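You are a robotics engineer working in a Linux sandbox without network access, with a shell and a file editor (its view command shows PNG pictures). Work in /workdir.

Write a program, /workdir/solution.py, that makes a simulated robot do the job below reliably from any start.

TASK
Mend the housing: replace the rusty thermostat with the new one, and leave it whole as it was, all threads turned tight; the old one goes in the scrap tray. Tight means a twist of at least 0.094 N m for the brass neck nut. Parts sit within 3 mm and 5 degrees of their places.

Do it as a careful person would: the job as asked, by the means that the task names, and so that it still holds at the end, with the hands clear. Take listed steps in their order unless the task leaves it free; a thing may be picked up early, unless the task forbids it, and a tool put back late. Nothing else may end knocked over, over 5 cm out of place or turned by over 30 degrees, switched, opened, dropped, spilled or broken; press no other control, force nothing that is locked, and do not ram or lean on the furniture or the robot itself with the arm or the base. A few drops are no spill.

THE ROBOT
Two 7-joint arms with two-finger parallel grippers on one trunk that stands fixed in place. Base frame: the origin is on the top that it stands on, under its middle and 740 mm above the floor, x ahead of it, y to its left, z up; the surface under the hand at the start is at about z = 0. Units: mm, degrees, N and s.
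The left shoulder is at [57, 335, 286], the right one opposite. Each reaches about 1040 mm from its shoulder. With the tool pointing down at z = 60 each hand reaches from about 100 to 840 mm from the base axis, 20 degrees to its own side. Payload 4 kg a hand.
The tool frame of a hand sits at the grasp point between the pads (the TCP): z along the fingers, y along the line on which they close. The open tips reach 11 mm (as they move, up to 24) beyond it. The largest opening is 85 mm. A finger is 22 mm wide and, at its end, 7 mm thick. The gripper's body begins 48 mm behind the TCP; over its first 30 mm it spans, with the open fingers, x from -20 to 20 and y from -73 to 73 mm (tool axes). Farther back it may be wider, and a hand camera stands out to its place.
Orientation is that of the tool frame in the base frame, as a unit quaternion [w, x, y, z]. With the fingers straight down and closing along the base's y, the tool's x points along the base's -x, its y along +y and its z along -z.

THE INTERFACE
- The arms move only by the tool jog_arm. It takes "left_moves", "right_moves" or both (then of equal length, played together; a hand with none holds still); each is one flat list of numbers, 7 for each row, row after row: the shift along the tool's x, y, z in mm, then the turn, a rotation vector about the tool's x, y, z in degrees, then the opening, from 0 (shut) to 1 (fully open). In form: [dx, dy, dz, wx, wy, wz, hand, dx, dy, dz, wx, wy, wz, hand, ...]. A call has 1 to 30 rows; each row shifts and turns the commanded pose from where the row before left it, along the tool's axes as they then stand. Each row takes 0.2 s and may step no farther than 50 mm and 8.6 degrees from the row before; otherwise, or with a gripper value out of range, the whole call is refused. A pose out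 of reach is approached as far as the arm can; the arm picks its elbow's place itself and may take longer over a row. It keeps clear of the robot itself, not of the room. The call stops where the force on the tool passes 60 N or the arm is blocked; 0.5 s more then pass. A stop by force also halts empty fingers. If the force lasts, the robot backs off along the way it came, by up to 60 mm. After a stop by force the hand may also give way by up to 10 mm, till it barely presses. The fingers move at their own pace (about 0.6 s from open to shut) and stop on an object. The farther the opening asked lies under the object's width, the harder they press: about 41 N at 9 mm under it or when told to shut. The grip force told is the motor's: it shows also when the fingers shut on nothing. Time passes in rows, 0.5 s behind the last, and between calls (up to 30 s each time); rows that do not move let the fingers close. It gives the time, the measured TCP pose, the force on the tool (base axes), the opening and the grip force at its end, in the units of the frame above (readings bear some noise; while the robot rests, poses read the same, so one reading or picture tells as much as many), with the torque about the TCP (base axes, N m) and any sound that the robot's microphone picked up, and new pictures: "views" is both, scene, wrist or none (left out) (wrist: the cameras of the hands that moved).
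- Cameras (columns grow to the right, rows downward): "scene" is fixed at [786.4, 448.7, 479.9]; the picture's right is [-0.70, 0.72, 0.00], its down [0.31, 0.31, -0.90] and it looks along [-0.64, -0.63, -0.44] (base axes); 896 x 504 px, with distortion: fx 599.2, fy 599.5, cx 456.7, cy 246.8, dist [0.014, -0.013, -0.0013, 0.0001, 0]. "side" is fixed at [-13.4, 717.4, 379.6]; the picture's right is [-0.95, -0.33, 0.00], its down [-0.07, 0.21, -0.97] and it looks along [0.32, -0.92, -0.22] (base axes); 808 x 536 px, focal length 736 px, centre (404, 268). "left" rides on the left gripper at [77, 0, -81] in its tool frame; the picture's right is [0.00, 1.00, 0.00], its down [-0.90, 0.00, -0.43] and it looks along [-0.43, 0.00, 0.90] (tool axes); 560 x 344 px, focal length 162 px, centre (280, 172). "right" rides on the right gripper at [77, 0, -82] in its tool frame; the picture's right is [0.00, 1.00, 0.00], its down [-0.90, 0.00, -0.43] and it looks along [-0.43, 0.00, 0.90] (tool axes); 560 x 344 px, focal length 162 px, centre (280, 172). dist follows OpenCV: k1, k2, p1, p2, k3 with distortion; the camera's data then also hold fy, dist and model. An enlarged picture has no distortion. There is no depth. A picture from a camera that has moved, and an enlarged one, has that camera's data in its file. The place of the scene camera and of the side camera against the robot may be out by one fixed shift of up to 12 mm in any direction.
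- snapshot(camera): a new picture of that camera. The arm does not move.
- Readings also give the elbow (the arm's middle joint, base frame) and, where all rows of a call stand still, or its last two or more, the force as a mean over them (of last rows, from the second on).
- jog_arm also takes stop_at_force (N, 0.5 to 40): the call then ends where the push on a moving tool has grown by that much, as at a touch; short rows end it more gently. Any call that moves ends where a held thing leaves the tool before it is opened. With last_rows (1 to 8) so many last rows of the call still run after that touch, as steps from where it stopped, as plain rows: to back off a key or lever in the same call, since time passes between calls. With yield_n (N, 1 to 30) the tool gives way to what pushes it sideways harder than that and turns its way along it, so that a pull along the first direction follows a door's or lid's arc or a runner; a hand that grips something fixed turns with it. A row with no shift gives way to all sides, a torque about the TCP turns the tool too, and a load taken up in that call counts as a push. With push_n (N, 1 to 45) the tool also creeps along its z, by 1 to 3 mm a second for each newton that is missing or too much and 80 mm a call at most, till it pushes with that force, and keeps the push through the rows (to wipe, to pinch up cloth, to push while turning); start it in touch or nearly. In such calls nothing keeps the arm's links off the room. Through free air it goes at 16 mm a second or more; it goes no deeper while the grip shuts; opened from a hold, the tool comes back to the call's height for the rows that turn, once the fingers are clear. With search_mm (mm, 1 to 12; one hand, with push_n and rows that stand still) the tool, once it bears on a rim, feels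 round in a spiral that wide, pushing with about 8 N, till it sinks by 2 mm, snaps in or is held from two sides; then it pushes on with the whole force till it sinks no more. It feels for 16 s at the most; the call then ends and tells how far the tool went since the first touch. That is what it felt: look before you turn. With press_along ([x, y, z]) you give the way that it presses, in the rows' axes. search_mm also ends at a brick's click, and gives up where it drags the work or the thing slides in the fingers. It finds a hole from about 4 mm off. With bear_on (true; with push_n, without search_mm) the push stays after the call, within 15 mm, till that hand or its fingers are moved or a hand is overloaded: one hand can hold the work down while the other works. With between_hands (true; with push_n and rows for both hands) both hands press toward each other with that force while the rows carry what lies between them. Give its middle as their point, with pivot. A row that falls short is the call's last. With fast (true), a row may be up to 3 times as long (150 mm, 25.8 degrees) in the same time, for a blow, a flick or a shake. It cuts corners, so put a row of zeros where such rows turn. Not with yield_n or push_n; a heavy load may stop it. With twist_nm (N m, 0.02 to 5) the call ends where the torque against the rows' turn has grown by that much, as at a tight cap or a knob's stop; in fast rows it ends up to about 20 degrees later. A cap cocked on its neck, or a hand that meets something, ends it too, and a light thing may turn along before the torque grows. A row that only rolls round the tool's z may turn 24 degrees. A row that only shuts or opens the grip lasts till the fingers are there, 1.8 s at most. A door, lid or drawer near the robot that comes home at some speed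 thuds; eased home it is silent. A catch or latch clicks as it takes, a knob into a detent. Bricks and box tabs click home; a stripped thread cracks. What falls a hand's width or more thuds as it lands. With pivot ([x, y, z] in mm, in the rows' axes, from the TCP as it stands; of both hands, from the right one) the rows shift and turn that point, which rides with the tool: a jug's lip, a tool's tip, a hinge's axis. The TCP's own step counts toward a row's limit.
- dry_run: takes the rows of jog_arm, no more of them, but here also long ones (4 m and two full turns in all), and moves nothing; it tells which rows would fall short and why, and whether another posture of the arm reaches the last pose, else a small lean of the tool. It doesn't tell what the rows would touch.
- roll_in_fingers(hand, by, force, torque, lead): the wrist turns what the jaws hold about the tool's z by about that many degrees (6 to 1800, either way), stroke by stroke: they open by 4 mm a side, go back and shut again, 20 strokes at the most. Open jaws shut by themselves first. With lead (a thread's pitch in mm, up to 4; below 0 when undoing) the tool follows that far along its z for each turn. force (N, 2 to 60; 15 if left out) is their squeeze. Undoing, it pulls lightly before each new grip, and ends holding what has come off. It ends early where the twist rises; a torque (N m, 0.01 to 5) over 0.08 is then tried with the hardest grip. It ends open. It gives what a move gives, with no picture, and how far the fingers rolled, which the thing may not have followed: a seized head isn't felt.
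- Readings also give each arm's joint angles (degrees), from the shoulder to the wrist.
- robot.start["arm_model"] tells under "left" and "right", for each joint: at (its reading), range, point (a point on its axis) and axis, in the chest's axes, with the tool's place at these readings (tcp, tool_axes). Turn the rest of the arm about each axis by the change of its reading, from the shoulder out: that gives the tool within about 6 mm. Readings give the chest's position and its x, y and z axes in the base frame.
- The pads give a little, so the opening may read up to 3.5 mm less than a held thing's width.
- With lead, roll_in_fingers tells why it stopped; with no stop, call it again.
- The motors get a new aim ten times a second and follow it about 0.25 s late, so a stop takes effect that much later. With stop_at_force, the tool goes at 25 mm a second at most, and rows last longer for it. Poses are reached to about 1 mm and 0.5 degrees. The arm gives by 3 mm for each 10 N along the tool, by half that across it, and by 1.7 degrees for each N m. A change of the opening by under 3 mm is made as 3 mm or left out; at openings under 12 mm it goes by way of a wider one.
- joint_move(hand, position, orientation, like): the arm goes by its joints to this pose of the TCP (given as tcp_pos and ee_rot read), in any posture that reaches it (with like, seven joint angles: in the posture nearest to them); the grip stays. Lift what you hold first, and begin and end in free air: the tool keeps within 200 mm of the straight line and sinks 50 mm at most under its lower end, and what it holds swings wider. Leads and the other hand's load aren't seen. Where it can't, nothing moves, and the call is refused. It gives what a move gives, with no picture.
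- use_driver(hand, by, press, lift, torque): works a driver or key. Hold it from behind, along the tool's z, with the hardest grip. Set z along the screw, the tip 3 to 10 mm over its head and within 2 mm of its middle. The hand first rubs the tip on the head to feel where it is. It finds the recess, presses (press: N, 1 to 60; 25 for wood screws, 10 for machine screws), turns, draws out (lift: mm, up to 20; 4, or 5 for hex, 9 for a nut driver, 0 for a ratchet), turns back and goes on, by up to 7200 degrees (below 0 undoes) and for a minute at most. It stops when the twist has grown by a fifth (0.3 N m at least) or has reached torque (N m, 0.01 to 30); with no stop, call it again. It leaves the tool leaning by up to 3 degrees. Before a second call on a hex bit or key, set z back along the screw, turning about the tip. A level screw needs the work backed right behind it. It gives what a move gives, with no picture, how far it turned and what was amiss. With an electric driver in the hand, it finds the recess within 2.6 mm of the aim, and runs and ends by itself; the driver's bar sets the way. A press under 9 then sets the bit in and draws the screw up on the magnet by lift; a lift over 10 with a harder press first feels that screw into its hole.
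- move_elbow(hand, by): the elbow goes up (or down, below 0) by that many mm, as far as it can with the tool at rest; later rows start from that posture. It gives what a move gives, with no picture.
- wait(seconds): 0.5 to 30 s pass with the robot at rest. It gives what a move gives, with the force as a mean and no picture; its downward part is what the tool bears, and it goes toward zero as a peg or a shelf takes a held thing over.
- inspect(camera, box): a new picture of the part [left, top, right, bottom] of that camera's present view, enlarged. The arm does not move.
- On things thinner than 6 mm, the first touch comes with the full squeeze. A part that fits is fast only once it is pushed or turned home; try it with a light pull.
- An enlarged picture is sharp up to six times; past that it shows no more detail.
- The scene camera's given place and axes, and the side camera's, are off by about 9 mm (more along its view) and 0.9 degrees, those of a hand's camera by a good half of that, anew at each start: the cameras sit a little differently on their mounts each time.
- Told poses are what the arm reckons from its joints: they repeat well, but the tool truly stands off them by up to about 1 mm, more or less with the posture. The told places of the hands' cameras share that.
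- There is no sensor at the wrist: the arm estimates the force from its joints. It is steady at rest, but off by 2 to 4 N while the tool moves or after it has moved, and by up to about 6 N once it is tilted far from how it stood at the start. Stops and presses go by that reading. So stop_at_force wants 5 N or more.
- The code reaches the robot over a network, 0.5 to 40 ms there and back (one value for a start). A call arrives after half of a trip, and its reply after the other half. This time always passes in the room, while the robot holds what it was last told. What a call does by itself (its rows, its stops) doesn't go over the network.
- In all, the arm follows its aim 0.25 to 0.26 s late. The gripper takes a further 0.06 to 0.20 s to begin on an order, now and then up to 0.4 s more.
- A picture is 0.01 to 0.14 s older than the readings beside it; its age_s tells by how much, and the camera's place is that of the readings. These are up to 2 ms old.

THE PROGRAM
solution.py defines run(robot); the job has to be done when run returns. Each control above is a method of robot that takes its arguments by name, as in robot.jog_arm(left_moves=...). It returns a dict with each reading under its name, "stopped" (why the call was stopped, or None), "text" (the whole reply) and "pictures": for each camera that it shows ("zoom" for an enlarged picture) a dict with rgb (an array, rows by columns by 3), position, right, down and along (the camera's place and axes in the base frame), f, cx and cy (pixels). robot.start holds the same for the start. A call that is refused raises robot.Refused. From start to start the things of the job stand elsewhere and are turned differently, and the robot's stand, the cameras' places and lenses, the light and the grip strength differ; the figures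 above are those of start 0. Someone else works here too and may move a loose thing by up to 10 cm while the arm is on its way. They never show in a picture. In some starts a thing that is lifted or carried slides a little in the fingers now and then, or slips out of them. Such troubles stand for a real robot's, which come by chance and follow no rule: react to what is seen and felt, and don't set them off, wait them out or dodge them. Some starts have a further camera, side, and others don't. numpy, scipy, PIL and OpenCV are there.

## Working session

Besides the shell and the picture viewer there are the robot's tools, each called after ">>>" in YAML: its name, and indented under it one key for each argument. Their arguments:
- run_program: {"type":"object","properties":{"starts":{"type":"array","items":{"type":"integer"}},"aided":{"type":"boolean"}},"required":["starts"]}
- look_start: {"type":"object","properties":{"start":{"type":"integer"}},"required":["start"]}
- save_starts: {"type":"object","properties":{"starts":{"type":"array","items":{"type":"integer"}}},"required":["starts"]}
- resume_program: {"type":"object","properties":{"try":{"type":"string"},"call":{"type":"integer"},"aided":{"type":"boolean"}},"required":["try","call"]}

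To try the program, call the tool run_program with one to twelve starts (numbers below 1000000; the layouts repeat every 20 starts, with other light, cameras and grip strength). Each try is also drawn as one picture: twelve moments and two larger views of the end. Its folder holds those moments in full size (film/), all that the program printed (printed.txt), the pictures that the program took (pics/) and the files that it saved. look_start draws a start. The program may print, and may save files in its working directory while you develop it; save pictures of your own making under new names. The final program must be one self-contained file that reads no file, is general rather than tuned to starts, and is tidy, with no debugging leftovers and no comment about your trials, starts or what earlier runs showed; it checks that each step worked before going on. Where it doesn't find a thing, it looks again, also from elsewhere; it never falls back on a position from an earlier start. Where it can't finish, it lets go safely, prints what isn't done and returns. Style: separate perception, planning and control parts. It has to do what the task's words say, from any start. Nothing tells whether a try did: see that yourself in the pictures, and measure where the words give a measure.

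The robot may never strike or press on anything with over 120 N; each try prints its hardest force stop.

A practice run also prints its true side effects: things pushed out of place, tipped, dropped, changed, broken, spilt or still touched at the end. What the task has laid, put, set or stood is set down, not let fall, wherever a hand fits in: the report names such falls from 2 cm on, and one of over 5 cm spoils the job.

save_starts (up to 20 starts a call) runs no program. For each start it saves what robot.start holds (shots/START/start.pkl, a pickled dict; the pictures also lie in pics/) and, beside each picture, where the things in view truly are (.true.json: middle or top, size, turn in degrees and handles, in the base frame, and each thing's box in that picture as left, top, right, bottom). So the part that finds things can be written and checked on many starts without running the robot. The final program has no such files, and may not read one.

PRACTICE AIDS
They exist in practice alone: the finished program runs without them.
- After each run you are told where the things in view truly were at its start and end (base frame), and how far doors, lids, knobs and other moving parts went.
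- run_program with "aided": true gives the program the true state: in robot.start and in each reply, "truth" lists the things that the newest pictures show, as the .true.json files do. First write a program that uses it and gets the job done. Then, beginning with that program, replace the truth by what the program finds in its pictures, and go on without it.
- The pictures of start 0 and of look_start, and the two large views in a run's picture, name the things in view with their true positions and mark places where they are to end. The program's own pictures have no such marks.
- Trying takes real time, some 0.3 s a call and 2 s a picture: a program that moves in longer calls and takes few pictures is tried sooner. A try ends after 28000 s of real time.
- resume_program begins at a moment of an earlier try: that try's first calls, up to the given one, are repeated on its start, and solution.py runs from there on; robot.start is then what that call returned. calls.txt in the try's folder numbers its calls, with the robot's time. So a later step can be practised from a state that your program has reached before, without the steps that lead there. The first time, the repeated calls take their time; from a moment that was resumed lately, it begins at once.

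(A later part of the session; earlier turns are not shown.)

```bash
cd /workdir && cat src/g_worker.py
```

```text
class Worker:
    """Looks and handles with one hand at a time, and keeps the bench's record up to date."""

    def __init__(self, robot):
        self.hands = [Hand(robot, side) for side in OUTWARD]
        self.hand, self.bench = self.hands[0], Bench()
        self.load = None    # the item in the fingers
        self.held = None    # its pose in the tool's frame
        self.width = None   # the gap between the fingers when they took it
        self.missed = []    # the tool's poses in the grips that have failed since the last good one

    # ---- getting about

    def boxes(self, opening=SHUT):
        if self.load:
            return hand_boxes(self.width, self.held @ self.load.thing.bulk)
        return hand_boxes(opening)

    def way_to(self, goal, opening=SHUT):
        hand, bench = self.hand, self.bench
        return route(hand.side, hand.aim, goal, self.boxes(max(opening, hand.gap)), bench.obstacles(self.load),
                     bench.skyline(self.load), 24 if self.load else 44)

    def go(self, goal, opening=None):
        hand = self.hand
        opening = hand.opening if opening is None or self.load else opening
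        hand.fly(self.way_to(goal, opening), opening)
        hand.lift_elbow()
        if goal.tilt > 160 and hand.is_twisted():
            self.park(hand)
            hand.fly(self.way_to(goal, opening), opening)

    def effort(self, tool, boxes, cloud, hand=None):
        """What speaks against taking a hand to a pose."""
        side = (hand or self.hand).side
        rolling = 0.02 * abs(roll(side, tool) - roll(side, self.hand.aim))
        return hardship(side, tool, boxes, cloud) + (rolling if side == self.hand.side else 50)

    def climb(self, hand, height=CRUISE + 20):
        """Goes up and points the tool straight down, as far as the arm can."""
        way = line(hand.aim, pointing_down([*hand.aim.p[:2], height], hand.aim.yaw), 30)
        hand.play([(within_reach(hand.side, pose) if pose.p[2] > 160 else pose, hand.opening) for pose in way])
        hand.aim = hand.pose

    def park(self, hand):
        place = np.array([260, 550 * OUTWARD[hand.side], CRUISE + 20])
        self.climb(hand)
        hand.unwind(pointing_down(place, easy_yaw(hand.side, place)))

    def use(self, hand):
        if hand is not self.hand:
            self.park(self.hand)
            self.hand = hand
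        if hand.mount is CAMERA:
            self.calibrate(self.bench.housing.pose)

    # ---- looking

    def look(self, point=None, radius=0.0):
        """A view, with what the load and the housing's flange cover in it marked as hidden."""
        view, housing = self.hand.look(point, radius), self.bench.housing.pose
        if self.load:
            view.hide(view.tool @ self.held @ self.load.thing.bulk)
        if housing and point is not None and point[2] < 50:
            view.hide(housing @ np.vstack([flange(55), flange(65)]))
        return view

    def find_housing(self):
        """The housing's rough pose, from high above the table."""
        hand = self.hand
        self.climb(hand)
        for x, y in ((330, 40), (470, -20), (420, 220), (330, -150), (560, 100)):
            station = np.array([x, y, CRUISE])
            hand.unwind(pointing_down(station, easy_yaw(hand.side, station) - 125 * OUTWARD[hand.side]))
            hand.jaws(CHECK_GAP)
            view = hand.look()
            for pixel in Chart(view, Pose([450, 0, PLATE_TOP]), 400, 550).patches(HOUSING, USUAL_WOOD)[:4]:
                guess = Pose(view.on_level(pixel, PLATE_TOP) - [0, 0, PLATE_TOP])
                pose = recognise(HOUSING, guess, [hand.look(guess.p, 170)], 65, rise=6, tilt=0.7, doubt=0.12)
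                if pose:
                    return Pose.level([*pose.p[:2], 0], pose.yaw)
        raise Mishap("the housing is not to be seen")

    def calibrate(self, housing):
        """Finds how the camera sits on the hand, from the housing and the fingers; returns the housing's pose."""
        hand, sightings = self.hand, []
        stations = [(0, 70, 300, -110)] + [(0, 0, 195, turn) for turn in range(-120, 121, 60)] + [(-60, 40, 270, 30)]
        for x, y, z, turn in stations:
            place = housing @ [x, y, z]
            tool = pointing_down(place, easy_yaw(hand.side, place) + turn * OUTWARD[hand.side])
            self.go(within_reach(hand.side, tool, 20), CHECK_GAP)
            view = hand.look(housing @ [0, 0, PLATE_TOP], 120)
            pose = recognise(HOUSING, housing, [view], 25, turn=4, rise=10, tilt=1)
            if pose:
                sightings.append((view, pose))
        while len(sightings) >= 4:
            mount, housing, errors = calibrate(sightings)
            if errors.max() < 0.9:
                hand.mount = mount
                view = hand.look(hand.pose @ [11, 0, 5], 22)
                fingers = recognise_fingers(view)
                if fingers:
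                    hand.mount, housing, _ = calibrate(sightings, (view, fingers))
                return housing
            del sightings[errors.argmax()]
        raise Mishap("the views of the housing do not agree")

    def stations(self):
        """Takes the hand to one place after another from which it overlooks the board."""
        board, side = self.bench.board, self.hand.side
        for x, y, z in ((0, 20, 340), (-190, 0, 280), (190, 0, 280), (0, -120, 300), (0, 60, 300)):
            turns = (90, 270, 0, 180) if y < 50 else (270, 0, 180, 90)
            tools = [within_reach(side, pointing_down(board @ [x, y, z], board.yaw + turn), 30) for turn in turns]
            self.go(min(tools, key=lambda tool: abs(roll(side, tool)) > 150), 14)
            yield self.look()

    def survey_board(self):
        """Notes the board's colour, and where it is bare."""
        chart = Chart(next(self.stations()), self.bench.board.raised(BOARD_TOP), 300, 150)
        self.bench.wood = chart.commonest_tint()
        self.bench.clutter = chart.clutter(self.bench.wood)

    def examine(self, item, guess, loose, **options):
        view = self.look(guess.p, 0.55 * item.thing.size + loose + 8)
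        return self.bench.vetted(item, recognise(item.thing, guess, [view], loose, **options))

    def look_round(self, thing, ground):
        """Two close views of a place, if possible from the side that faces away from the housing."""
        side, cloud, views = self.hand.side, self.bench.obstacles(), []
        outward = bearing(self.bench.housing.pose.p - ground)
        for way in (1, -1):
            options = []
            for turn, rise in itertools.product((45, 80, 10, 120), range(0, 121, 20)):
                place = ground + [0, 0, 60 + 0.6 * thing.size + rise]
                tool = within_reach(side, pointing_down(place, outward + way * turn), 15)
                options.append((self.effort(tool, hand_boxes(OPEN), cloud) + (abs(turn - 45) + rise) / 5, tool))
            cost, tool = cheapest(options)
            if cost < UNREACHABLE:
                self.go(tool, OPEN)
            views.append(self.look(ground + [0, 0, thing.size / 4], 0.85 * thing.size + 14))
        return views

    def examine_closely(self, item, ground, guess=None):
        """The pose of an item that lies any way up near a point on the ground, from two close views; else None."""
        bench, thing, views = self.bench, item.thing, self.look_round(item.thing, ground)
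        pose = guess and recognise(thing, guess, views, 8, turn=15)
        return bench.vetted(item, pose or recognise_fallen(thing, ground, views, bench.wood, bench.lookalikes(item)))

    def leads(self, item, view):
        """Points on the ground over which a view shows something of an item's colour and size."""
        bench, thing = self.bench, item.thing
        parts = bench.board @ box([-170, 170], [-130, 70], [BOARD_TOP]) if thing is NUT else []
        chart = Chart(view, bench.board @ Pose([0, -65, BOARD_TOP + thing.foot]), 440, 225,
                      enlargements=[self.hand.look(part, 120) for part in parts])
        pixels = chart.patches(thing, bench.wood, bench.lookalikes(item))
        return list(filter(clear_of_robot, [bench.ground(view, pixel, thing.foot) for pixel in pixels]))[:4]

    def search(self, item):
        """Looks for an item from where the hand is, and then from elsewhere; closely, if it isn't upright."""
        thing, seen, loose = item.thing, [], item.thing.size / 4 + 6
        for count, view in enumerate(itertools.chain([self.look()], self.stations())):
            if count == 1:
                self.measure_housing(20)
            leads, seats = self.leads(item, view), self.bench.free_seats(item)
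            for guess in seats + [Pose(ground).raised(thing.foot) for ground in leads]:
                pose = self.examine(item, guess, loose, rise=4)
                if pose:
                    return pose
            leads = leads[:count + 1] + [seat.p - [0, 0, thing.foot] for seat in seats[:1] if count]
            for ground in leads if thing.lies and not self.load else []:
                if all(length(ground - other) > loose / 2 for other in seen):
                    seen.append(ground)
                    pose = self.examine_closely(item, ground)
                    if pose:
                        return pose
        raise Mishap(f"{item} is not to be seen")

    def find(self, item):
        item.pose = item.pose or self.search(item)

    def measure_housing(self, loose):
        """Measures the housing from where the hand is, if it shows within loose mm of its place."""
        known = self.bench.housing.pose
        guess = Pose.level([*known.p[:2], 0], known.yaw)
        view = self.look(guess @ [0, 0, PLATE_TOP], 120)
        pose = recognise(HOUSING, guess, [view], loose, turn=0.4 * loose, rise=0.7, tilt=0.15)
        self.bench.move_housing(pose or known)
        return pose is not None

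    def track_housing(self):
        if not self.measure_housing(5):
            self.bench.move_housing(self.search(self.bench.housing))
            raise Mishap("the housing had to be found again")

    # ---- taking things up

    def choose_grip(self, item, goal, hands):
        """The easiest grip on an item, with a mind to its goal: its drawback, tool pose, width and hand."""
        thing, cloud, options = item.thing, self.bench.obstacles(item), []
        for hand, (drawback, tool, width) in itertools.product(hands, grips(thing, item.pose)):
            in_the_way = np.vstack([cloud, overhang(item, tool, width)]) if drawback else cloud
            effort = self.effort(tool, hand_boxes(width + thing.spare), in_the_way, hand)
            onward = min(strain(hand.side, goal @ Pose.turn([0, 0, turn]) @ item.pose.inverse() @ tool)
                         for turn in range(0, 360, thing.period)) if goal and not drawback else 0
            misses = sum(length(tool.step_to(missed)) < 12 for missed in self.missed)
            if max(effort, strain(hand.side, hovering(item, tool))) < UNREACHABLE:
                options.append((drawback + effort + onward / 50 + 30 * misses ** 3, drawback, tool, width, hand))
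        if not options:
            raise Mishap(f"{item} is out of reach")
        return cheapest(options)[1:]

    def hover(self, item, tool, width):
        """Opens the hand just above a grip; if the arm doesn't get there, the grip counts as missed."""
        self.missed.append(tool)
        self.go(hovering(item, tool), width + item.thing.spare)
        self.missed.pop()

    def locate(self, item, goal):
        """Brings the open hand over an item and measures it; returns the tool's pose and the width for its grip."""
        thing = item.thing
        for _ in range(4):
            self.find(item)
            drawback, tool, width, hand = self.choose_grip(item, goal, self.hands)
            self.use(hand)
            if drawback:
                ground = np.r_[item.bulk.mean(0)[:2], item.bulk[:, 2].min()]
                item.pose = self.examine_closely(item, ground, item.pose)
                if item.pose:
                    _, tool, width, _ = self.choose_grip(item, goal, [hand])
                    self.hover(item, tool, width)
                    return tool, width
                continue
            self.hover(item, tool, width)
            item.pose = self.examine(item, item.pose, 12, rise=4)
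            if item.pose:
                seen = min((item.pose @ hold for hold in thing.holds()), key=lambda pose: length(tool.step_to(pose)))
                if length(tool.step_to(seen)) < 6:
                    return seen, width
        raise Mishap(f"{item} does not stay in view")

    def grip(self, item, tool, width):
        """Comes down along the tool's axis with a light touch, and shuts the fingers on an item."""
        hand = self.hand
        self.missed.append(tool)
        back = (tool.inverse() @ hand.aim.p)[2]
        hand.fly(line(hand.aim, tool.nudged([0, 0, back, 0, 0, 0]), 20))
        if hand.creep(tool, 7, stride=5) > 2:
            raise Mishap(f"the hand met something on its way to {item}")
        hand.jaws(SHUT)
        if abs(hand.gap - width) > (1.3 if width == item.thing.width else 2.5):
            raise Mishap(f"the fingers did not close well on {item}")
        self.missed.clear()

    def take_up(self, item, pose, height):
        """Lifts the item that the fingers have closed on."""
        hand = self.hand
        self.load, self.held, self.width = item, hand.aim.inverse() @ pose, hand.gap
        if hand.creep(hand.aim.raised(height), 20, stride=5) > height / 2 and hand.gap > self.width - 3:
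            hand.jaws(self.width + item.thing.spare)
            self.load = None
            raise Mishap(f"{item} does not come free")
        self.check_hold()

    def pick(self, item, goal=None):
        """Gets an item into its plain hold; one that can't be taken so is first set upright on the board."""
        for _ in range(8):
            if self.load is not item:
                self.grip(item, *self.locate(item, goal))
                self.take_up(item, item.pose, 30)
            if not is_askew(item.thing, self.held):
                return
            self.lay_aside()
        raise Mishap(f"{item} does not stay upright")

    def still_holds(self):
        if self.load and self.hand.gap < self.width - 3:
            self.load.pose, self.load = None, None
        return self.load is not None

    def check_hold(self):
        """Makes sure that the load is in the fingers, and measures how it sits there."""
        item = self.load
        if not self.still_holds():
            raise Mishap(f"{item} has left the fingers")
        view = self.hand.look(self.hand.pose @ self.held.p, 0.5 * item.thing.size + 10)
        held = recognise_held(item.thing, self.held, view)
        if held:
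            self.held = held
        elif not is_askew(item.thing, self.held):
            raise Mishap(f"it is not clear how {item} sits in the fingers")

    # ---- putting things down

    def tool_for(self, pose):
        return pose @ self.held.inverse()

    def easiest(self, goals, cloud):
        """The cost and pose of the easiest among some poses for the load."""
        boxes = self.boxes()
        return cheapest([(self.effort(self.tool_for(goal), boxes, cloud), goal) for goal in goals])

    def easiest_turn(self, goal, step):
        turned = [goal @ Pose.turn([0, 0, turn]) for turn in range(0, 360, step)]
        return self.easiest(turned, self.bench.obstacles(self.load, self.bench.housing))

    def lower(self, goal):
        """Lowers the load from above its goal until it bears; returns how far above the goal that was."""
        hand, tool = self.hand, self.tool_for(goal)
        hand.fly(line(hand.aim, tool.raised(hand.aim.p[2] - tool.p[2]), 10))
        high = hand.creep(tool.raised(-14), 6) - 14
        item = self.load
        if not self.still_holds():
            raise Mishap(f"{item} has left the fingers")
        return high

    def release(self):
        """Lets go, rises, and looks where the item has come to rest."""
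        hand, item = self.hand, self.load
        item.pose = hand.pose @ self.held
        hand.jaws(self.width + item.thing.spare)
        self.load = None
        hand.rise(35)
        item.pose = self.examine(item, item.pose, 6, turn=15)
        self.find(item)

    def set_down(self, goal):
        self.go(self.tool_for(goal).raised(25))
        self.check_hold()
        if not -13 < self.lower(goal) < (11 if is_askew(self.load.thing, self.held) else 6):
            self.bench.clutter = np.vstack([self.bench.clutter, goal.p])
            raise Mishap(f"{self.load} did not touch down where it should")
        self.release()

    def resting_place(self, leans):
        """The best pose for the load on a bare part of the board, with the tool within some leans; else None."""
        bench, thing, side = self.bench, self.load.thing, self.hand.side
        cloud, step = bench.obstacles(self.load), thing.period
        if is_askew(thing, self.held):
            cloud, step = np.vstack([cloud, bench.clutter[::7] + [0, 0, 26]]), 360 if thing is NECK else 45
        best = (UNREACHABLE, None)
        for cost, spot in free_spots(bench, self.load, self.hand.aim.p):
            if cost > best[0]:
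                break
            effort, goal = self.easiest([set_on(spot @ Pose.turn([0, 0, turn]), thing, self.held, self.boxes(), leans)
                                         for turn in range(0, 360, step)], cloud)
            if cost + effort < best[0] and all(strain(side, within_reach(side, pose, 12)) < UNREACHABLE
                                               for pose in self.way_to(self.tool_for(goal).raised(25))[1:]):
                best = (cost + effort, goal)
        return best[1]

    def lay_aside(self):
        """Sets the load down on the board: upright, if the arm can lean that far."""
        goal = self.resting_place(LEANS) or self.resting_place((0, 0))
        if not goal:
            raise Mishap(f"there is no room for {self.load}")
        self.set_down(goal)

    def fit_in(self, seat, depth, rim):
        """Lowers the load into a seat, given in the housing's frame, and keeps hold of it.

        It is clear of the housing at depth above the seat, and would bear on a rim at rim above it.
        """
        hand, bench = self.hand, self.bench
        self.go(self.tool_for(bench.housing.pose @ seat).raised(depth + ROOM))
        self.track_housing()
        self.check_hold()
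        if is_askew(self.load.thing, self.held):
            raise Mishap(f"{self.load} has slid in the fingers")
        goal = bench.housing.pose @ seat
        high = self.lower(goal)
        if high > rim / 2:
            before = self.held
            self.check_hold()
            high += (hand.pose @ self.held.p - hand.pose @ before.p)[2]
        if rim / 2 < high < depth + 3:
            hand.feel_for_hole()
            high = (hand.pose @ self.held.p - goal.p)[2]
        if not -4 < high < max(rim / 2, 2):
            raise Mishap(f"{self.load} does not go into its place")

    def recover(self):
        """Gets clear after a mishap: with the load, if it is still held."""
        hand = self.hand
        if not self.still_holds() and hand.opening == SHUT:
            hand.play([(hand.aim, min(hand.gap + 12, OPEN))])
        if hand.aim.p[2] < 200:
            hand.creep(within_reach(hand.side, hand.aim.raised(25 if self.load else 60)), 25, stride=5)
            hand.aim = hand.pose
        if hand.aim.tilt < 170:
            self.climb(hand, max(hand.aim.p[2], 230))
        if hand.is_twisted():
            self.park(hand)
```

```bash
cd /workdir && cat src/h_job.py; cat dev/grips.sh dev/inject.py dev/necks.py
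```

```text
# ---------------------------------------------------------------- the job

STROKES = round((THREAD_START - NUT_SEAT) / PITCH * 6)


def get_ready(worker):
    bench = worker.bench
    for hand in worker.hands:
        if hand is not worker.hand:
            worker.park(hand)
    bench.furnish(worker.find_housing())
    bench.furnish(worker.calibrate(bench.housing.pose))
    worker.survey_board()
    for item in (bench.tray, bench.new):
        worker.find(item)


def look_at_stud(worker, nut, stud):
    """Brings the hand over a stud and measures the nut on it; returns the heading at mid-stroke."""
    bench = worker.bench
    place = bench.on_stud(stud, THREAD_START + NUT.grip + 28).p
    worker.use(min(worker.hands, key=lambda hand: (hand is not worker.hand) + strain(
        hand.side, pointing_down(place, easy_yaw(hand.side, place))) // UNREACHABLE * 2))
    middle = stroke_middle(worker.hand.side, bench.housing.pose, stud)
    worker.go(pointing_down(place, middle), NUT.opening)
    worker.track_housing()
    view = worker.hand.look(bench.on_stud(stud, NUT_SEAT + 3).p, 20)
    nut.pose = recognise_on_stud(bench.on_stud(stud, NUT_SEAT), view)
    if not nut.pose:
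        raise Mishap(f"{nut} is not on its stud")
    return middle


def grip_on_stud(worker, nut, stud, lead=0):
    """Grips the nut on a stud by those flats that are nearest to lead degrees past mid-stroke."""
    middle = look_at_stud(worker, nut, stud)
    yaw = wrap(nut.pose.yaw + 90, middle + lead, 60)
    place = nut.pose.p + [0, 0, NUT.grip]
    worker.grip(nut, pointing_down(place, yaw), NUT.width)
    return Spanner(worker.hand, place, yaw, middle)


def strokes_to_top(nut):
    return round((THREAD_START - nut.pose.p[2]) / PITCH * 6)


def stud_of(worker, nut):
    """The stud that a nut sits on; None if it is held or lies elsewhere."""
    if worker.load is nut:
        return None
    worker.find(nut)
    return worker.bench.stud_under(nut.pose)


def take_nut_off(worker, nut):
    stud = stud_of(worker, nut)
    if stud:
        spanner = grip_on_stud(worker, nut, stud)
        spanner.finish_stroke(1)
        spanner.strokes(1, min(strokes_to_top(nut), STROKES) - 5)
        for _ in range(16):
            if spanner.comes_away():
                break
            spanner.strokes(1, 1)
        else:
            raise Mishap(f"{nut} does not come off")
        worker.take_up(nut, worker.hand.aim @ NUT.holds()[0].inverse(), 15)
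    worker.pick(nut)
    worker.lay_aside()


def take_neck_off(worker):
    if not worker.load:
        worker.survey_board()
    worker.pick(worker.bench.neck)
    worker.lay_aside()


def in_tray(bench):
    return (abs(bench.tray.pose.inverse() @ bench.old.pose.p) < [50, 40, 33]).all()


def place_in_tray(worker):
    """The easiest pose for the old thermostat on the tray's floor."""
    tray = worker.bench.tray.pose
    options = []
    for offset in box(span(26, 13), span(16, 16), [4 + OLD_THERMOSTAT.foot]):
        cost, pose = worker.easiest_turn(Pose.level(tray @ offset, tray.yaw), 45)
        options.append((cost + 0.3 * length(offset[:2]), pose))
    cost, pose = cheapest(options)
    if cost > UNREACHABLE:
        raise Mishap("the scrap tray is out of reach")
    return pose


def track_tray(worker):
    """Measures the tray from where the hand is, or else looks for it; returns whether it was in its place."""
    tray = worker.bench.tray
    pose = tray.pose = worker.examine(tray, tray.pose, 10, turn=8, tilt=0.5)
    worker.find(tray)
    return pose is not None


def scrap_old_thermostat(worker):
    bench = worker.bench
    worker.find(bench.tray)
    if worker.missed and bench.old.pose and in_tray(bench):
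        return
    worker.pick(bench.old, bench.tray.pose.raised(4 + OLD_THERMOSTAT.foot))
    worker.go(worker.tool_for(place_in_tray(worker)).raised(45))
    if not track_tray(worker):
        raise Mishap("the scrap tray is not where it was")
    worker.set_down(place_in_tray(worker))
    track_tray(worker)
    if not in_tray(bench):
        raise Mishap(f"{bench.old} is not in the tray")


def check_scrap(worker):
    """Makes sure that the old thermostat is still in the tray."""
    bench = worker.bench
    if not worker.load:
        next(worker.stations())
        for item in (bench.tray, bench.old):
            item.pose = item.pose and worker.examine(item, item.pose, 10, turn=15)
            worker.find(item)
    if worker.load or not in_tray(bench):
        scrap_old_thermostat(worker)


def sits_in(bench, item, height):
    off = bench.housing.pose.raised(height).inverse() @ item.pose
    return length(off.p[:2]) < 2.6 and abs(off.p[2]) < 1.8 and off.tilt < 2.5


def fit_part(worker, item, height, depth, rim):
    bench = worker.bench
    worker.pick(item, bench.housing.pose.raised(height))
    _, goal = worker.easiest_turn(bench.housing.pose.raised(height), item.thing.period)
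    worker.fit_in(bench.housing.pose.inverse() @ goal, depth, rim)
    worker.release()
    worker.track_housing()
    if not sits_in(bench, item, height):
        raise Mishap(f"{item} does not sit right")


def start_thread(worker, nut, stud):
    """Puts a nut on its stud and turns it back, then forth, until a pull shows that it has caught."""
    bench = worker.bench
    worker.pick(nut, bench.on_stud(stud, THREAD_START))
    hand = worker.hand
    middle = stroke_middle(hand.side, bench.housing.pose, stud)
    upright = pointing_down((0, 0, 0), middle) @ worker.held
    worker.fit_in(bench.housing.pose.inverse() @ bench.on_stud(stud, THREAD_START, upright.yaw), 2.5, 2.5)
    for _ in range(3):
        axis = hand.aim @ worker.held
        turns = [*np.arange(10, 31, 20), *np.arange(10, -31, -20)]
        start = wrap(hand.aim.yaw, middle) - middle
        hand.work([(worker.tool_for(axis.raised(-1.2) @ Pose.level((0, 0, 0), turn - start)), SHUT) for turn in turns])
        hand.work([(hand.aim.raised(1), SHUT)])
        spanner = Spanner(hand, [*axis.p[:2], THREAD_START + NUT.grip - 0.2], middle - 30, middle)
        if not spanner.comes_away():
            nut.pose, worker.load = bench.on_stud(stud, THREAD_START), None
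            return spanner
        hand.creep(hand.aim.raised(-12), 6)
        hand.feel_for_hole()
    raise Mishap(f"{nut} does not catch its thread")


def screw_nut_on(worker, nut, stud):
    if stud_of(worker, nut) == stud:
        spanner = grip_on_stud(worker, nut, stud)
        if spanner.comes_away():
            worker.take_up(nut, nut.pose.raised(4), 15)
            raise Mishap(f"{nut} had not caught its thread")
        spanner.finish_stroke(-1)
        spanner.strokes(-1, STROKES - strokes_to_top(nut) - 8)
    else:
        spanner = start_thread(worker, nut, stud)
        spanner.strokes(-1, STROKES - 3)
    spanner.turn_home(0.45)
    nut.pose = worker.bench.on_stud(stud, NUT_SEAT)
    worker.hand.jaws(NUT.opening)
    worker.hand.rise(35)


def tighten_nut(worker, nut, stud):
    spanner = grip_on_stud(worker, nut, stud, lead=10)
    spanner.turn_home(0.8)
    twist = spanner.holding_twist()
    worker.hand.rise(35)
    look_at_stud(worker, nut, stud)
    print(f"{nut}: {twist:.2f} N m, {nut.pose.p[2] - NUT_SEAT:.1f} mm above its seat")
    if twist < TIGHT or nut.pose.p[2] > NUT_SEAT + 1.5:
        raise Mishap(f"{nut} is not tight on its seat")


def steps(bench):
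    """The job: what each step is called, the function that does it, and its arguments."""
    nuts = list(zip(bench.nuts, STUDS))
    return [("find the housing, the tray and the new thermostat", get_ready, ()),
            *[(f"take {nut} off", take_nut_off, (nut,)) for nut in bench.nuts],
            ("take the outlet neck off", take_neck_off, ()),
            ("put the rusty thermostat in the scrap tray", scrap_old_thermostat, ()),
            ("fit the new thermostat", fit_part, (bench.new, THERMOSTAT_SEAT, 29, 4)),
            ("fit the outlet neck", fit_part, (bench.neck, NECK_SEAT, 20, 20)),
            *[(f"screw {nut} on", screw_nut_on, (nut, stud)) for nut, stud in nuts],
            *[(f"tighten {nut}", tighten_nut, (nut, stud)) for nut, stud in nuts],
            ("see that the rusty thermostat is in the scrap tray", check_scrap, ())]


def persist(worker, name, step, arguments, tries=10):
    """Does a step, and gets clear and does it again after each mishap; False if it never works."""
    for attempt in range(tries):
        try:
            if attempt:
                worker.recover()
            if attempt % 3 == 2 and worker.load:
                worker.lay_aside()
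            step(worker, *arguments)
            return True
        except (Mishap, ValueError, worker.hand.robot.Refused) as mishap:
            print(f"While trying to {name}: {mishap}")
    return False


def withdraw(worker):
    """Sets down what is still held, and takes the hand up and away."""
    worker.recover()
    if worker.load:
        worker.lay_aside()
    worker.climb(worker.hand)


def run(robot):
    worker = Worker(robot)
    remaining = steps(worker.bench)
    while remaining and persist(worker, *remaining[0]):
        del remaining[0]
    persist(worker, "get the hand clear", withdraw, ())
    print("Not done: " + "; ".join(name for name, _, _ in remaining) if remaining else "The housing is mended.")
#!/bin/bash
# grips.sh RUN_startN k lines : grip events after the k-th INJECT (default last)
f=/workdir/runs/$1/log.txt; n=$(grep -n INJECT $f | sed -n "${2:-\$}p" | cut -d: -f1)
tail -n +$n $f | grep "neck ok\|choose_grip\|While\|creep short [1-9]\|jaws 0\|held outlet\|lower\|=====\|NOTE" | sed 's/ d\[[^]]*\]//; s/ off \[[^]]*\]//; s/  */ /g; s/outlet //g; s/^\[\([0-9]*\)s c[0-9]*\]//; s/While trying to [^:]*//; s/\(\.[0-9]\)\([] ]\)/\2/g; s/truetilt/tt/; s/choose_grip/CG/; s/drawback /d/' | head -${3:-30} | cut -c1-${4:-125}
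# ---- injected slips (practice only)
INJ = dict(w=None, rng=None, armed=0., step=0, total=0)
_init = Worker.__init__
def init(self, robot):
    _init(self, robot); INJ['w'] = self
    INJ['rng'] = np.random.default_rng(int(abs(sum(robot.start['left_tcp_pos'])) * 10) + int(robot.start['pictures']['left']['rgb'].mean() * 100))
Worker.__init__ = init
_play = Hand.play
def play(self, rows, **o):
    w, rng, p = INJ['w'], INJ['rng'], INJ['armed']; INJ['armed'] = 0
    if w.load and INJ['step'] < 1 and len(rows) > 3 and rng.random() < p:
        k = int(rng.integers(1, len(rows) - 1)); INJ['step'] += 1; wide = min(self.gap + 7, OPEN)
        rows = rows[:k] + [(q, wide) for q, _ in rows[k:k + 2]]
        _play(self, rows); _play(self, [(self.aim, wide)] * 2 + [(self.aim, SHUT)]); _play(self, [(self.aim, SHUT)])
        print('INJECT', w.load, 'H', np.round(w.bench.housing.pose.inverse() @ (self.pose @ w.held.p)), 'gap', self.gap)
        self.stopped = 'slip; x'; self.aim = self.pose; return False
    return _play(self, rows, **o)
Hand.play = play
def arm(name, p):
    f = getattr(Worker, name)
    def g(self, *a, **k):
        INJ['armed'] = p
        try: return f(self, *a, **k)
        finally: INJ['armed'] = 0
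    setattr(Worker, name, g)
arm('go', .9); arm('take_up', .1)
_persist2 = persist
def persist(worker, name, *a, **k):
    INJ['step'] = 0; return _persist2(worker, name, *a, **k)
# ---- practice: drop the neck again and again
_steps = steps
def steps(bench):
    s = _steps(bench)
    return s[:4] + [s[6], s[3]] * 4
def arm2(name, p):
    f = getattr(Worker, name)
    def g(self, *a, **k):
        if self.load is not self.bench.neck and name == 'go' or name == 'take_up' and a[0] is not self.bench.neck:
            keep = INJ['step']; INJ['step'] = 9
            try: return f(self, *a, **k)
            finally: INJ['step'] = keep
        return f(self, *a, **k)
    setattr(Worker, name, g)
arm2('go', 0); arm2('take_up', 0)
```

```bash
cd /workdir && for s in 601 608; do echo "== $s"; dev/grips.sh 026_start$s '$' 22 150; done
```

```text
== 601
!! 396s v39 : slip
 v47 fallen neck ok q0.69 [295 51 58] yaw 67 tilt 103 err [-0 -0 0] 117 tt 104
 CG left d61 [310 70 66] yaw -128 lean 30 width 49
 v49 fallen neck ok q0.64 [295 50 58] yaw 66 tilt 103 err [-0 -0 0] 116 tt 104
 CG left d61 [310 70 66] yaw -128 lean 30 width 49
 jaws 0 gap 50 force 42.8
 v51 held neck ok q0.66 [295 51 88] yaw 67 tilt 104 err [-0 -1 0] 117 tt 104
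 NOTE ["left hand out of reach, approached as far as the arm can: row 3 (row 3: the arm would meet the robot's body; short by 12 mm and 5 degrees)"]
!! 457s v51 : the left hand did not get where it was sent
 NOTE ["left hand out of reach, approached as far as the arm can: row 20 (row 20: the arm would meet the robot's body; short by 11 mm and 0 degrees)"]
!! 467s v51 : the left hand did not get where it was sent
!! 471s v51 : there is no room for the neck
!! 471s v51 : there is no room for the neck
!! 471s v51 : there is no room for the neck
!! 471s v51 : there is no room for the neck
!! 471s v51 : there is no room for the neck
!! 471s v51 : there is no room for the neck
!! 471s v51 : there is no room for the neck
 ===== get the hand clear
!! 471s v51 : there is no room for the neck
!! 471s v51 : there is no room for the neck
!! 471s v51 : there is no room for the neck
== 608
!! 773s v126 : slip
 v132 fallen neck ok q0.72 [294 12 58] yaw 23 tilt 100 err [ 1. -0 0] 116 tt 102
 CG left d58 [318 13 67] yaw -178 lean 30 width 49
 v134 see neck ok q0.67 [294 12 58] yaw 23 tilt 100 err [ 1 -0 0] 116 tt 102
 CG left d58 [319. 13 67] yaw -178 lean 30 width 49
 jaws 0 gap 48 force 24.8
 v136 held neck ok q0.58 [291 11 90] yaw 28 tilt 103 err [ 0 -0 -0. ] 123 tt 104
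 NOTE ["left hand out of reach, approached as far as the arm can: row 24 (row 24: the arm would meet the robot's body; short by 6 mm and 2 degrees)"]
 NOTE ["left hand out of reach, approached as far as the arm can: row 1 (row 1: the arm would meet the robot's body; short by 9 mm and 0 degrees)"]
!! 819s v136 : the left hand did not get where it was sent
 NOTE ["left hand out of reach, approached as far as the arm can: row 14 (row 14: the arm would meet the robot's body; short by 1 mm and 5 degrees)"]
!! 826s v136 : the left hand did not get where it was sent
 NOTE ["left hand out of reach, approached as far as the arm can: row 14 (row 14: the arm would meet the robot's body; short by 1 mm and 3 degrees)"]
!! 832s v136 : the left hand did not get where it was sent
!! 834s v136 : there is no room for the neck
!! 834s v136 : there is no room for the neck
!! 834s v136 : there is no room for the neck
!! 834s v136 : there is no room for the neck
!! 834s v136 : there is no room for the neck
!! 834s v136 : there is no room for the neck
 ===== get the hand clear
!! 834s v136 : there is no room for the neck
```

```bash
cd /workdir && for s in 605 609 637; do echo "== $s"; dev/grips.sh 026_start$s '$' 34 150; done
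```

```text
== 605
!! 965s v153 : slip
 v160 fallen neck ok q0.80 [461 -31 70] yaw 19 tilt 20 err [ 0. -0 -0] -3 tt 20
 CG left d44 [459 -31 100] yaw 167 lean 15 width 49
 v162 see neck ok q0.74 [462. -31 70] yaw 19 tilt 20 err [ 0 -0 -0] -3 tt 20
 CG left d44 [459 -30 100] yaw 167 lean 15 width 49
 jaws 0 gap 49 force 35.3
 v164 held neck ok q0.90 [461 -31 100] yaw 19 tilt 20 err [-0 -0 -0] -3 tt 20
 v165 held neck ok q0.87 [724 -51 47] yaw 179 tilt 1 err [ 0 -0 0] -0 tt 1
 creep short 13 l [718 -47 51] yaw -34 lean 35 gap 49 j [ 35 57 12 77 -48 16 -134]
 lower high -0.2
 v166 see neck ok q0.69 [725 -51 22] yaw 179 tilt 0 err [ 1. -0 -0] -1 tt 0
 CG left d48 [725 -44 52] yaw -90 lean 30 width 49
 v167 see neck ok q0.76 [725 -52 21] yaw -179 tilt 0 err [ 0 -0 -1] -0 tt 0
 CG left d51 [725 -42 49] yaw 90 lean 42 width 49
 jaws 0 gap 48 force 35.4
 v169 held neck ok q0.68 [725. -51 52. ] yaw -179 tilt 0 err [0 0. 0] -0 tt 0
 v170 held neck ok q0.74 [740 -36 46] yaw 179 tilt 0 err [ 0 -0. -0] -0 tt 0
 creep short 13 l [739 -28 50] yaw 89 lean 42 gap 48 j [ 8 76 -15 37 -31 63 92]
 lower high -0.1
 v171 see neck ok q0.75 [739 -37 22. ] yaw 179 tilt 0 err [-0 0 -0] -0 tt 0
 CG left d51 [740. -27 50] yaw 89 lean 42 width 49
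 v172 see neck ok q0.80 [739 -37 21] yaw 179 tilt 0 err [-0 0 -0] -0 tt 0
 CG left d51 [739 -27 50] yaw 90 lean 42 width 49
 jaws 0 gap 48 force 35.6
 v174 held neck ok q0.70 [739 -37 51] yaw -179 tilt 0 err [ 0 0 -1. ] 0 tt 0
 v175 held neck ok q0.73 [739 -36 46] yaw -179 tilt 0 err [ 0 0. -1. ] 0 tt 0
 creep short 13 l [740 -27 50. ] yaw 89 lean 42 gap 48 j [ 9 76 -14 36 -31 64 92]
 lower high -0.5
 v176 see neck ok q0.76 [740 -36 21] yaw 179 tilt 0 err [-0. 0. -0] -1 tt 0
 CG left d51 [741 -27 50] yaw 89 lean 42 width 49
 v177 see neck ok q0.82 [740 -36 21] yaw 179 tilt 0 err [-0 -0 -0] -0 tt 0
 CG left d51 [740 -27 50] yaw 89 lean 42 width 49
 jaws 0 gap 48 force 35.8
 v179 held neck ok q0.74 [741. -36 51] yaw 179 tilt 0 err [ 0 0 -0] -0 tt 0
== 609
!! 686s v110 : slip
 v116 fallen neck ok q0.81 [388 -48 57. ] yaw 112 tilt 122 err [ 1 0 -0] -146 tt 121
 CG right d96 [370 -32. 57] yaw 138 lean 42 width 49
 v126 see neck ok q0.79 [388 -48 57] yaw 113 tilt 121 err [ 1 -0 0] -146 tt 121
 CG right d95 [370 -32 58] yaw 138 lean 42 width 49
 jaws 0 gap 49 force 24.8
 v128 held neck ok q0.69 [388 -49 87] yaw 113 tilt 121 err [0 0 0] -145 tt 121
 v129 held neck ok q0.64 [335 -34 81. ] yaw -179 tilt 44 err [ 0 -0 -0] -18 tt 44
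 creep short 13 r [332. -31 79. ] yaw 147 lean 35 gap 49 j [ 18 44 -12 101 -26 57 -42]
 lower high -1.0
 v136 fallen neck ok q0.81 [359. -34 31] yaw -157 tilt 8 err [ 0 0 -0. ] -0 tt 9
 CG right d0 [354. -34 64] yaw -67 lean 9 width 48.3
 v138 see neck ok q0.74 [358 -34 31] yaw -157 tilt 8 err [ 0 0 -0] -0 tt 9
 jaws 0 gap 48 force 24.6
 v139 held neck ok q0.71 [360. -33 61] yaw -157 tilt 8 err [ 0 0. -0] -0 tt 9
 v141 held neck NONE q0.37 [530 -28 109] yaw 1 tilt 18 err [-2 -2 8] -2 tt 24
!! 834s v141 : it is not clear how the neck sits in the fingers
 v142 held neck NONE q0.36 [710 -45 48] yaw -0 tilt 18 err [-2 -2 9] -4 tt 25
!! 841s v142 : it is not clear how the neck sits in the fingers
!! 846s v142 : stopped in row 12 (right hand): the held thing left the tool
 v154 see neck ok q0.63 [530 -33 65] yaw -0 tilt 2 err [ -2 -113 47] 21 tt 102
 v160 fallen neck ok q0.54 [517 52 56] yaw -134 tilt 101 err [-0 -0 0] -112 tt 102
 CG left d59 [530 73 65] yaw -121 lean 30 width 49
 v162 fallen neck ok q0.56 [517 53 56] yaw -135 tilt 101 err [-0 0 0] -113 tt 102
 CG left d59 [530 74 65] yaw -121 lean 30 width 49
 jaws 0 gap 49 force 25.2
 v164 held neck ok q0.76 [517 52 88] yaw -134 tilt 101 err [-0 1. 0] -112 tt 102
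 v165 held neck ok q0.80 [724 -49 55] yaw -179 tilt 12 err [ 0 1. -0] -1 tt 12
 creep short 5 l [719 -43 47] yaw 128 lean 60 gap 48 j [ 6 65 -21 90 44 -28 -5]
 lower high -8.1
 v170 see neck ok q0.69 [725 -50 21] yaw -173 tilt 0 err [ 1. 0 -0] -0 tt 0
 CG left d48 [725. -43 51] yaw 96 lean 30 width 49
 v171 see neck ok q0.75 [725 -50 21] yaw -173 tilt 0 err [ 0 0 -1. ] -0 tt 0
 CG left d48 [724 -43 51] yaw 97 lean 30 width 49
== 637
!! 776s v129 : slip
 v136 fallen neck ok q0.80 [256 154 47] yaw -112 tilt 88 err [-0 -0 0] -86 tt 89
 CG left d51 [268 179 58] yaw -115 lean 42 width 49
 v138 see neck ok q0.75 [256 155 47] yaw -112 tilt 89 err [-1. -0 0] -86 tt 89
 CG left d51 [268 180. 58] yaw -115 lean 42 width 49
 jaws 0 gap 48 force 42.7
 v140 held neck ok q0.80 [257 155 78. ] yaw -113 tilt 89 err [-0 0. 1. ] -87 tt 89
 v141 held neck ok q0.79 [258 214 47] yaw 90 tilt 0 err [ 0 -0 -0] 0 tt 1
 creep short 14 l [268 219 49] yaw 25 lean 47 gap 48 j [-11 51 -17 113 -11 60 158]
 lower high 0.5
 v142 see neck ok q0.69 [259 214 22] yaw 90 tilt 0 err [ 0 0 -0] 0 tt 0
 CG left d44 [263 214 53] yaw -180 lean 15 width 49
 v143 see neck ok q0.81 [259 214. 21] yaw 89 tilt 0 err [ 0. -0 -1] -0 tt 0
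 CG left d44 [263 213 52] yaw 180 lean 15 width 49
 jaws 0 gap 48 force 42.9
 v145 held neck ok q0.86 [259 214 51] yaw 90 tilt 0 err [-0 0 -1. ] -0 tt 0
 v146 held neck ok q0.88 [243 200 47] yaw 0 tilt 0 err [ 0. -0 0] 0 tt 0
 creep short 13 l [243 196 52] yaw 89 lean 14 gap 48 j [ 40 29 -11 136 30 30 11]
 lower high -0.3
 v147 see neck ok q0.77 [244. 199 21] yaw 0 tilt 0 err [-0 -0 -0] 0 tt 0
 CG left d44 [243 196 53] yaw 90 lean 15 width 49
 v148 see neck ok q0.81 [244. 199 21] yaw 0 tilt 0 err [-0. -0 -0] 0 tt 0
 CG left d44 [244. 196 53] yaw 90 lean 15 width 49
 jaws 0 gap 48 force 42.9
 v150 held neck ok q0.86 [244 199 52] yaw 0 tilt 0 err [-0 0 -0] 0 tt 0
 v151 held neck ok q0.87 [244 200 47] yaw 0 tilt 0 err [ 0 -0 -0] 0 tt 0
 creep short 13 l [243 197 53] yaw 90 lean 15 gap 48 j [ 38 29 -13 136 32 31 10]
 lower high -0.4
 v152 see neck ok q0.80 [243 200. 21] yaw 0 tilt 0 err [-0 -0 -0] 0 tt 0
 CG left d44 [243 196 53] yaw 90 lean 15 width 49
 v153 see neck ok q0.78 [243 200 22] yaw 0 tilt 0 err [-0 -0 -0] 0 tt 0
 CG left d44 [243 196 53] yaw 90 lean 15 width 49
 jaws 0 gap 48 force 42.9
 v155 held neck ok q0.87 [244 200 52] yaw 0 tilt 0 err [ 0 -0 -0] 0 tt 0
```

```bash
cd /workdir && f=runs/026_start601/log.txt; n=$(grep -n INJECT $f | tail -1 | cut -d: -f1); tail -n +$n $f | sed 's/  */ /g' | grep -A14 "v51 held" | cut -c1-220 | head -24; echo; f=runs/026_start608/log.txt; n=$(grep -n INJECT $f | tail -1 | cut -d: -f1); tail -n +$n $f | sed 's/  */ /g' | grep -A16 "v136 held" | cut -c1-220 | head -24; cat dev/harness.py | head -120
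```

```text
[448s c191] v51 held outlet neck ok q0.66 [295.5 51.4 88.4] yaw 67.6 tilt 104.0 d[ 0.1 0.2 -0.1] err [-0.1 -1.3 0.4] 117.6 truetilt 104
[448s c191] held step [ 0. 0. 0.3 -0.6 -0.2 -0.3] [-17. 0. 19.]
[457s c193] NOTE ["left hand out of reach, approached as far as the arm can: row 3 (row 3: the arm would meet the robot's body; short by 12.0 mm and 5.0 degrees)"]
!! 457s v51 While trying to fit the outlet neck: the left hand did not get where it was sent
[459s c194] creep short 0.0 l [ 201.1 -191.6 181.4] yaw 141.2 lean 57 off [ 0.2 -0.2 0.5] gap 48.3 j [ 117 35 24 122 101 35 -155]
[467s c196] NOTE ["left hand out of reach, approached as far as the arm can: row 20 (row 20: the arm would meet the robot's body; short by 11.0 mm and 0.0 degrees)"]
!! 467s v51 While trying to fit the outlet neck: the left hand did not get where it was sent
[468s c197] creep short 0.0 l [ 193.1 -199.5 198.1] yaw 137.9 lean 60 off [ 0.5 -0.8 0.6] gap 48.3 j [ 107 33 9 123 106 46 -154]
!! 471s v51 While trying to fit the outlet neck: there is no room for the outlet neck
!! 471s v51 While trying to fit the outlet neck: there is no room for the outlet neck
!! 471s v51 While trying to fit the outlet neck: there is no room for the outlet neck
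!! 471s v51 While trying to fit the outlet neck: there is no room for the outlet neck
!! 471s v51 While trying to fit the outlet neck: there is no room for the outlet neck
!! 471s v51 While trying to fit the outlet neck: there is no room for the outlet neck
!! 471s v51 While trying to fit the outlet neck: there is no room for the outlet neck

[811s c423] v136 held outlet neck ok q0.58 [291.9 11.2 90.6] yaw 28.3 tilt 103.2 d[-2.3 -0.7 2.2] err [ 0.3 -0.5 -0. ] 123.3 truetilt 104
[811s c423] held step [-0.2 -1.8 -2.7 -3. -0.1 0.5] [-20.1 0.6 19.2]
[818s c424] NOTE ["left hand out of reach, approached as far as the arm can: row 24 (row 24: the arm would meet the robot's body; short by 6.0 mm and 2.0 degrees)"]
[819s c425] NOTE ["left hand out of reach, approached as far as the arm can: row 1 (row 1: the arm would meet the robot's body; short by 9.0 mm and 0.0 degrees)"]
!! 819s v136 While trying to fit the outlet neck: the left hand did not get where it was sent
[821s c426] creep short 0.0 l [ 193.8 -174.9 168.9] yaw 155.2 lean 54 off [ 1.2 -0. -0.6] gap 48.4 j [ 104 37 2 113 79 53 -142]
[826s c428] NOTE ["left hand out of reach, approached as far as the arm can: row 14 (row 14: the arm would meet the robot's body; short by 1.0 mm and 5.0 degrees)"]
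!! 826s v136 While trying to fit the outlet neck: the left hand did not get where it was sent
[832s c430] NOTE ["left hand out of reach, approached as far as the arm can: row 14 (row 14: the arm would meet the robot's body; short by 1.0 mm and 3.0 degrees)"]
!! 832s v136 While trying to fit the outlet neck: the left hand did not get where it was sent
!! 834s v136 While trying to fit the outlet neck: there is no room for the outlet neck
!! 834s v136 While trying to fit the outlet neck: there is no room for the outlet neck
!! 834s v136 While trying to fit the outlet neck: there is no room for the outlet neck
!! 834s v136 While trying to fit the outlet neck: there is no room for the outlet neck
!! 834s v136 While trying to fit the outlet neck: there is no room for the outlet neck
!! 834s v136 While trying to fit the outlet neck: there is no room for the outlet neck
[834s c431] ===== get the hand clear
# ---- dev harness
import pickle, traceback
np.set_printoptions(precision=1, suppress=True, linewidth=220)
LOG = open('log.txt', 'w', buffering=1); ST = dict(t=0, n=0, calls=0, truth=None, q=0)
def say(*a): print(f"[{ST['t']:.0f}s c{ST['calls']}]", *a, file=LOG)
_print = print
def print(*a, **k):
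    if 'file' not in k:
        if str(a[0])[:3] in ('Not', 'The', 'Tra'): _print(str(a[0])[:60 if a[0][0] == 'N' else 2000])
        _print(f"!! {ST['t']:.0f}s v{ST['n']}", *a, file=LOG)
    else: _print(*a, **k)
class Spy:
    def __init__(s, r): s.r = r; s.start = r.start; s.Refused = r.Refused
    def __getattr__(s, name):
        f = getattr(s.r, name)
        def g(**k):
            r = f(**k); ST['calls'] += 1; ST['t'] = r.get('t', ST['t']); ST['last'] = r
            if r.get('pictures'): ST['truth'] = r.get('truth'); ST['pic'] = r['pictures']
            snd = [l for l in r['text'].split('\n') if 'sound' in l or 'heard' in l or 'reach' in l or 'short' in l]
            if snd and name != 'move_elbow': say('NOTE', snd)
            if r.get('stopped'): say('  stop:', r['stopped'][:110])
            if name in ('joint_move', 'move_elbow'): say('  joints', r[k['hand'] + '_joint angles'], r[k['hand'] + '_tcp_pos'])
            return r
        return g
_look = Hand.look
def look(self, point=None, radius=0.):
    v = _look(self, point, radius); ST['n'] += 1; v.n = ST['n']; v.truth = ST['truth']
    pic = list(ST['pic'].values())[0]; v.raw = pic['rgb']
    pickle.dump(dict(jpg=cv2.imencode('.png', pic['rgb'])[1], f=pic['f'], cx=pic['cx'], cy=pic['cy'], tcp=self.pose.p, R=self.pose.R, gap=self.gap, mount=(self.mount.p, self.mount.R), truth=v.truth), open(f'v{v.n:03d}.pkl', 'wb'))
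    return v
Hand.look = look
NAMES = {id(HOUSING): 'water housing', id(TRAY): 'scrap tray', id(NUT): 'brass neck nut', id(NECK): 'outlet neck', id(NEW_THERMOSTAT): 'new thermostat', id(OLD_THERMOSTAT): 'rusty thermostat', id(FINGERS): 'fingers'}
CENTRE = {'water housing': [0, 0, 48.5], 'scrap tray': [0, 0, 14], 'outlet neck': [0, .5, 31.5]}
def overlay(thing, pose, view, text):
    im = view.raw[..., ::-1].copy(); t = Trace(thing, pose, view); near = max(.35, 1 / t.scale); f, w = t.seek(near)
    for u, vis, a, b in zip(t.pixels, t.visible, f, w):
        if np.abs(u).max() < 1e4 and vis: cv2.circle(im, tuple(np.round(u * 16).astype(int)), 16, (0, 255, 0) if b > .5 and abs(a) < near * t.scale else (0, 0, 255), -1, cv2.LINE_AA, 4)
    cv2.putText(im, text, (5, 40), 0, 0.55, (0, 255, 255), 1, cv2.LINE_AA); cv2.imwrite(f'o{view.n:03d}.jpg', im)
def tell(tag, thing, pose, view, guess):
    name = NAMES[id(thing)]; p = pose or ST['best']; q = support(thing, p, [view]); err = ''
    c = p @ CENTRE.get(name, [0, 0, 0]); T = [t for t in view.truth or [] if t['name'] == name and 'centre' in t]
    if T:
        t = min(T, key=lambda t: length(c - t['centre'])); err = f"err {c - t['centre']} {wrap(p.yaw - t['yaw'], 0, thing.period):.1f} truetilt {t['tilt']}"
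    say(f'  v{view.n} {tag} {name} {"ok" if pose else "NONE"} q{q:.2f} {p.p} yaw {p.yaw:.1f} tilt {p.tilt:.1f} d{p.p - guess.p} {err}')
    overlay(thing, p, view, f'{name} q{q:.2f} {"" if pose else "NONE"}')
_match = match
def match(thing, guesses, shifts, grain, views, *a, **k):
    r = _match(thing, guesses, shifts, grain, views, *a, **k); ST['best'] = r[0]
    if thing is FINGERS: say(f'  v{views[0].n} fingers q{r[1]:.2f}', views[0].tool.step_to(r[0])); overlay(thing, r[0], views[0], '')
    return r
_rec, _held, _stud, _cal = recognise, recognise_held, recognise_on_stud, calibrate
def recognise(thing, guess, views, *a, **k):
    p = _rec(thing, guess, views, *a, **k); tell('see', thing, p, views[0], guess); return p
def recognise_held(thing, held, view):
    h = _held(thing, held, view); tell('held', thing, h and view.tool @ h, view, view.tool @ held); say('     held step', h and held.step_to(h), h and h.p); return h
def recognise_on_stud(seat, view):
    p = _stud(seat, view); tell('stud', NUT, p, view, seat); return p
def calibrate(s, f=None):
    r = _cal(s, f); say('  calib', CAMERA.step_to(r[0]).round(2), r[1].p, round(r[1].yaw, 2), 'errors', [round(e, 2) for e in r[2].tolist()], 'fingers', bool(f)); return r
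_fallen = recognise_fallen
def recognise_fallen(thing, ground, views, *a):
    p = _fallen(thing, ground, views, *a); tell('fallen', thing, p, views[0], Pose(ground)); overlay(thing, p or ST['best'], views[1], ''); return p
def traced(cls, name, after):
    f = getattr(cls, name)
    def g(self, *a, **k):
        r = f(self, *a, **k); say(name, after(self, r, a)); return r
    setattr(cls, name, g)
def hs(h): return f'{h.side[0]} {h.pose.p} yaw {h.pose.yaw:.1f} lean {180 - h.pose.tilt:.0f} off {h.pose.p - h.aim.p} gap {h.gap} j {np.round(h.joints).astype(int)}'
traced(Hand, 'creep', lambda h, r, a: f'short {r:.1f} {hs(h)}')
traced(Hand, 'feel_for_hole', lambda h, r, a: hs(h))
traced(Hand, 'jaws', lambda h, r, a: f"{a[0]:.0f} gap {h.gap} force {ST['last'][h.side + '_finger_force']}")
traced(Spanner, 'holding_twist', lambda h, r, a: f'{r:.2f}')
traced(Worker, 'go', lambda w, r, a: hs(w.hand))
traced(Worker, 'choose_grip', lambda w, r, a: f'{r[3].side} drawback {r[0]:.0f} {r[1].p} yaw {r[1].yaw:.0f} lean {180 - r[1].tilt:.0f} width {r[2]}')
traced(Worker, 'leads', lambda w, r, a: np.round(r).astype(int).tolist())
traced(Worker, 'lower', lambda w, r, a: f'high {r:.1f}')
traced(Spanner, 'comes_away', lambda s, r, a: f'{r} {s.hand.pose.p}')
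traced(Spanner, 'strokes', lambda s, r, a: f'{a} {hs(s.hand)}')
traced(Spanner, 'turn_home', lambda s, r, a: f'{hs(s.hand)} at {s.yaw - s.middle:.0f} z {s.place[2]:.2f}')
_persist = persist
def persist(worker, name, *a, **k):
    say('=====', name); return _persist(worker, name, *a, **k)
_run = run
def run(robot):
    try: _run(Spy(robot))
    except Exception: print(traceback.format_exc())
    print('end')
```

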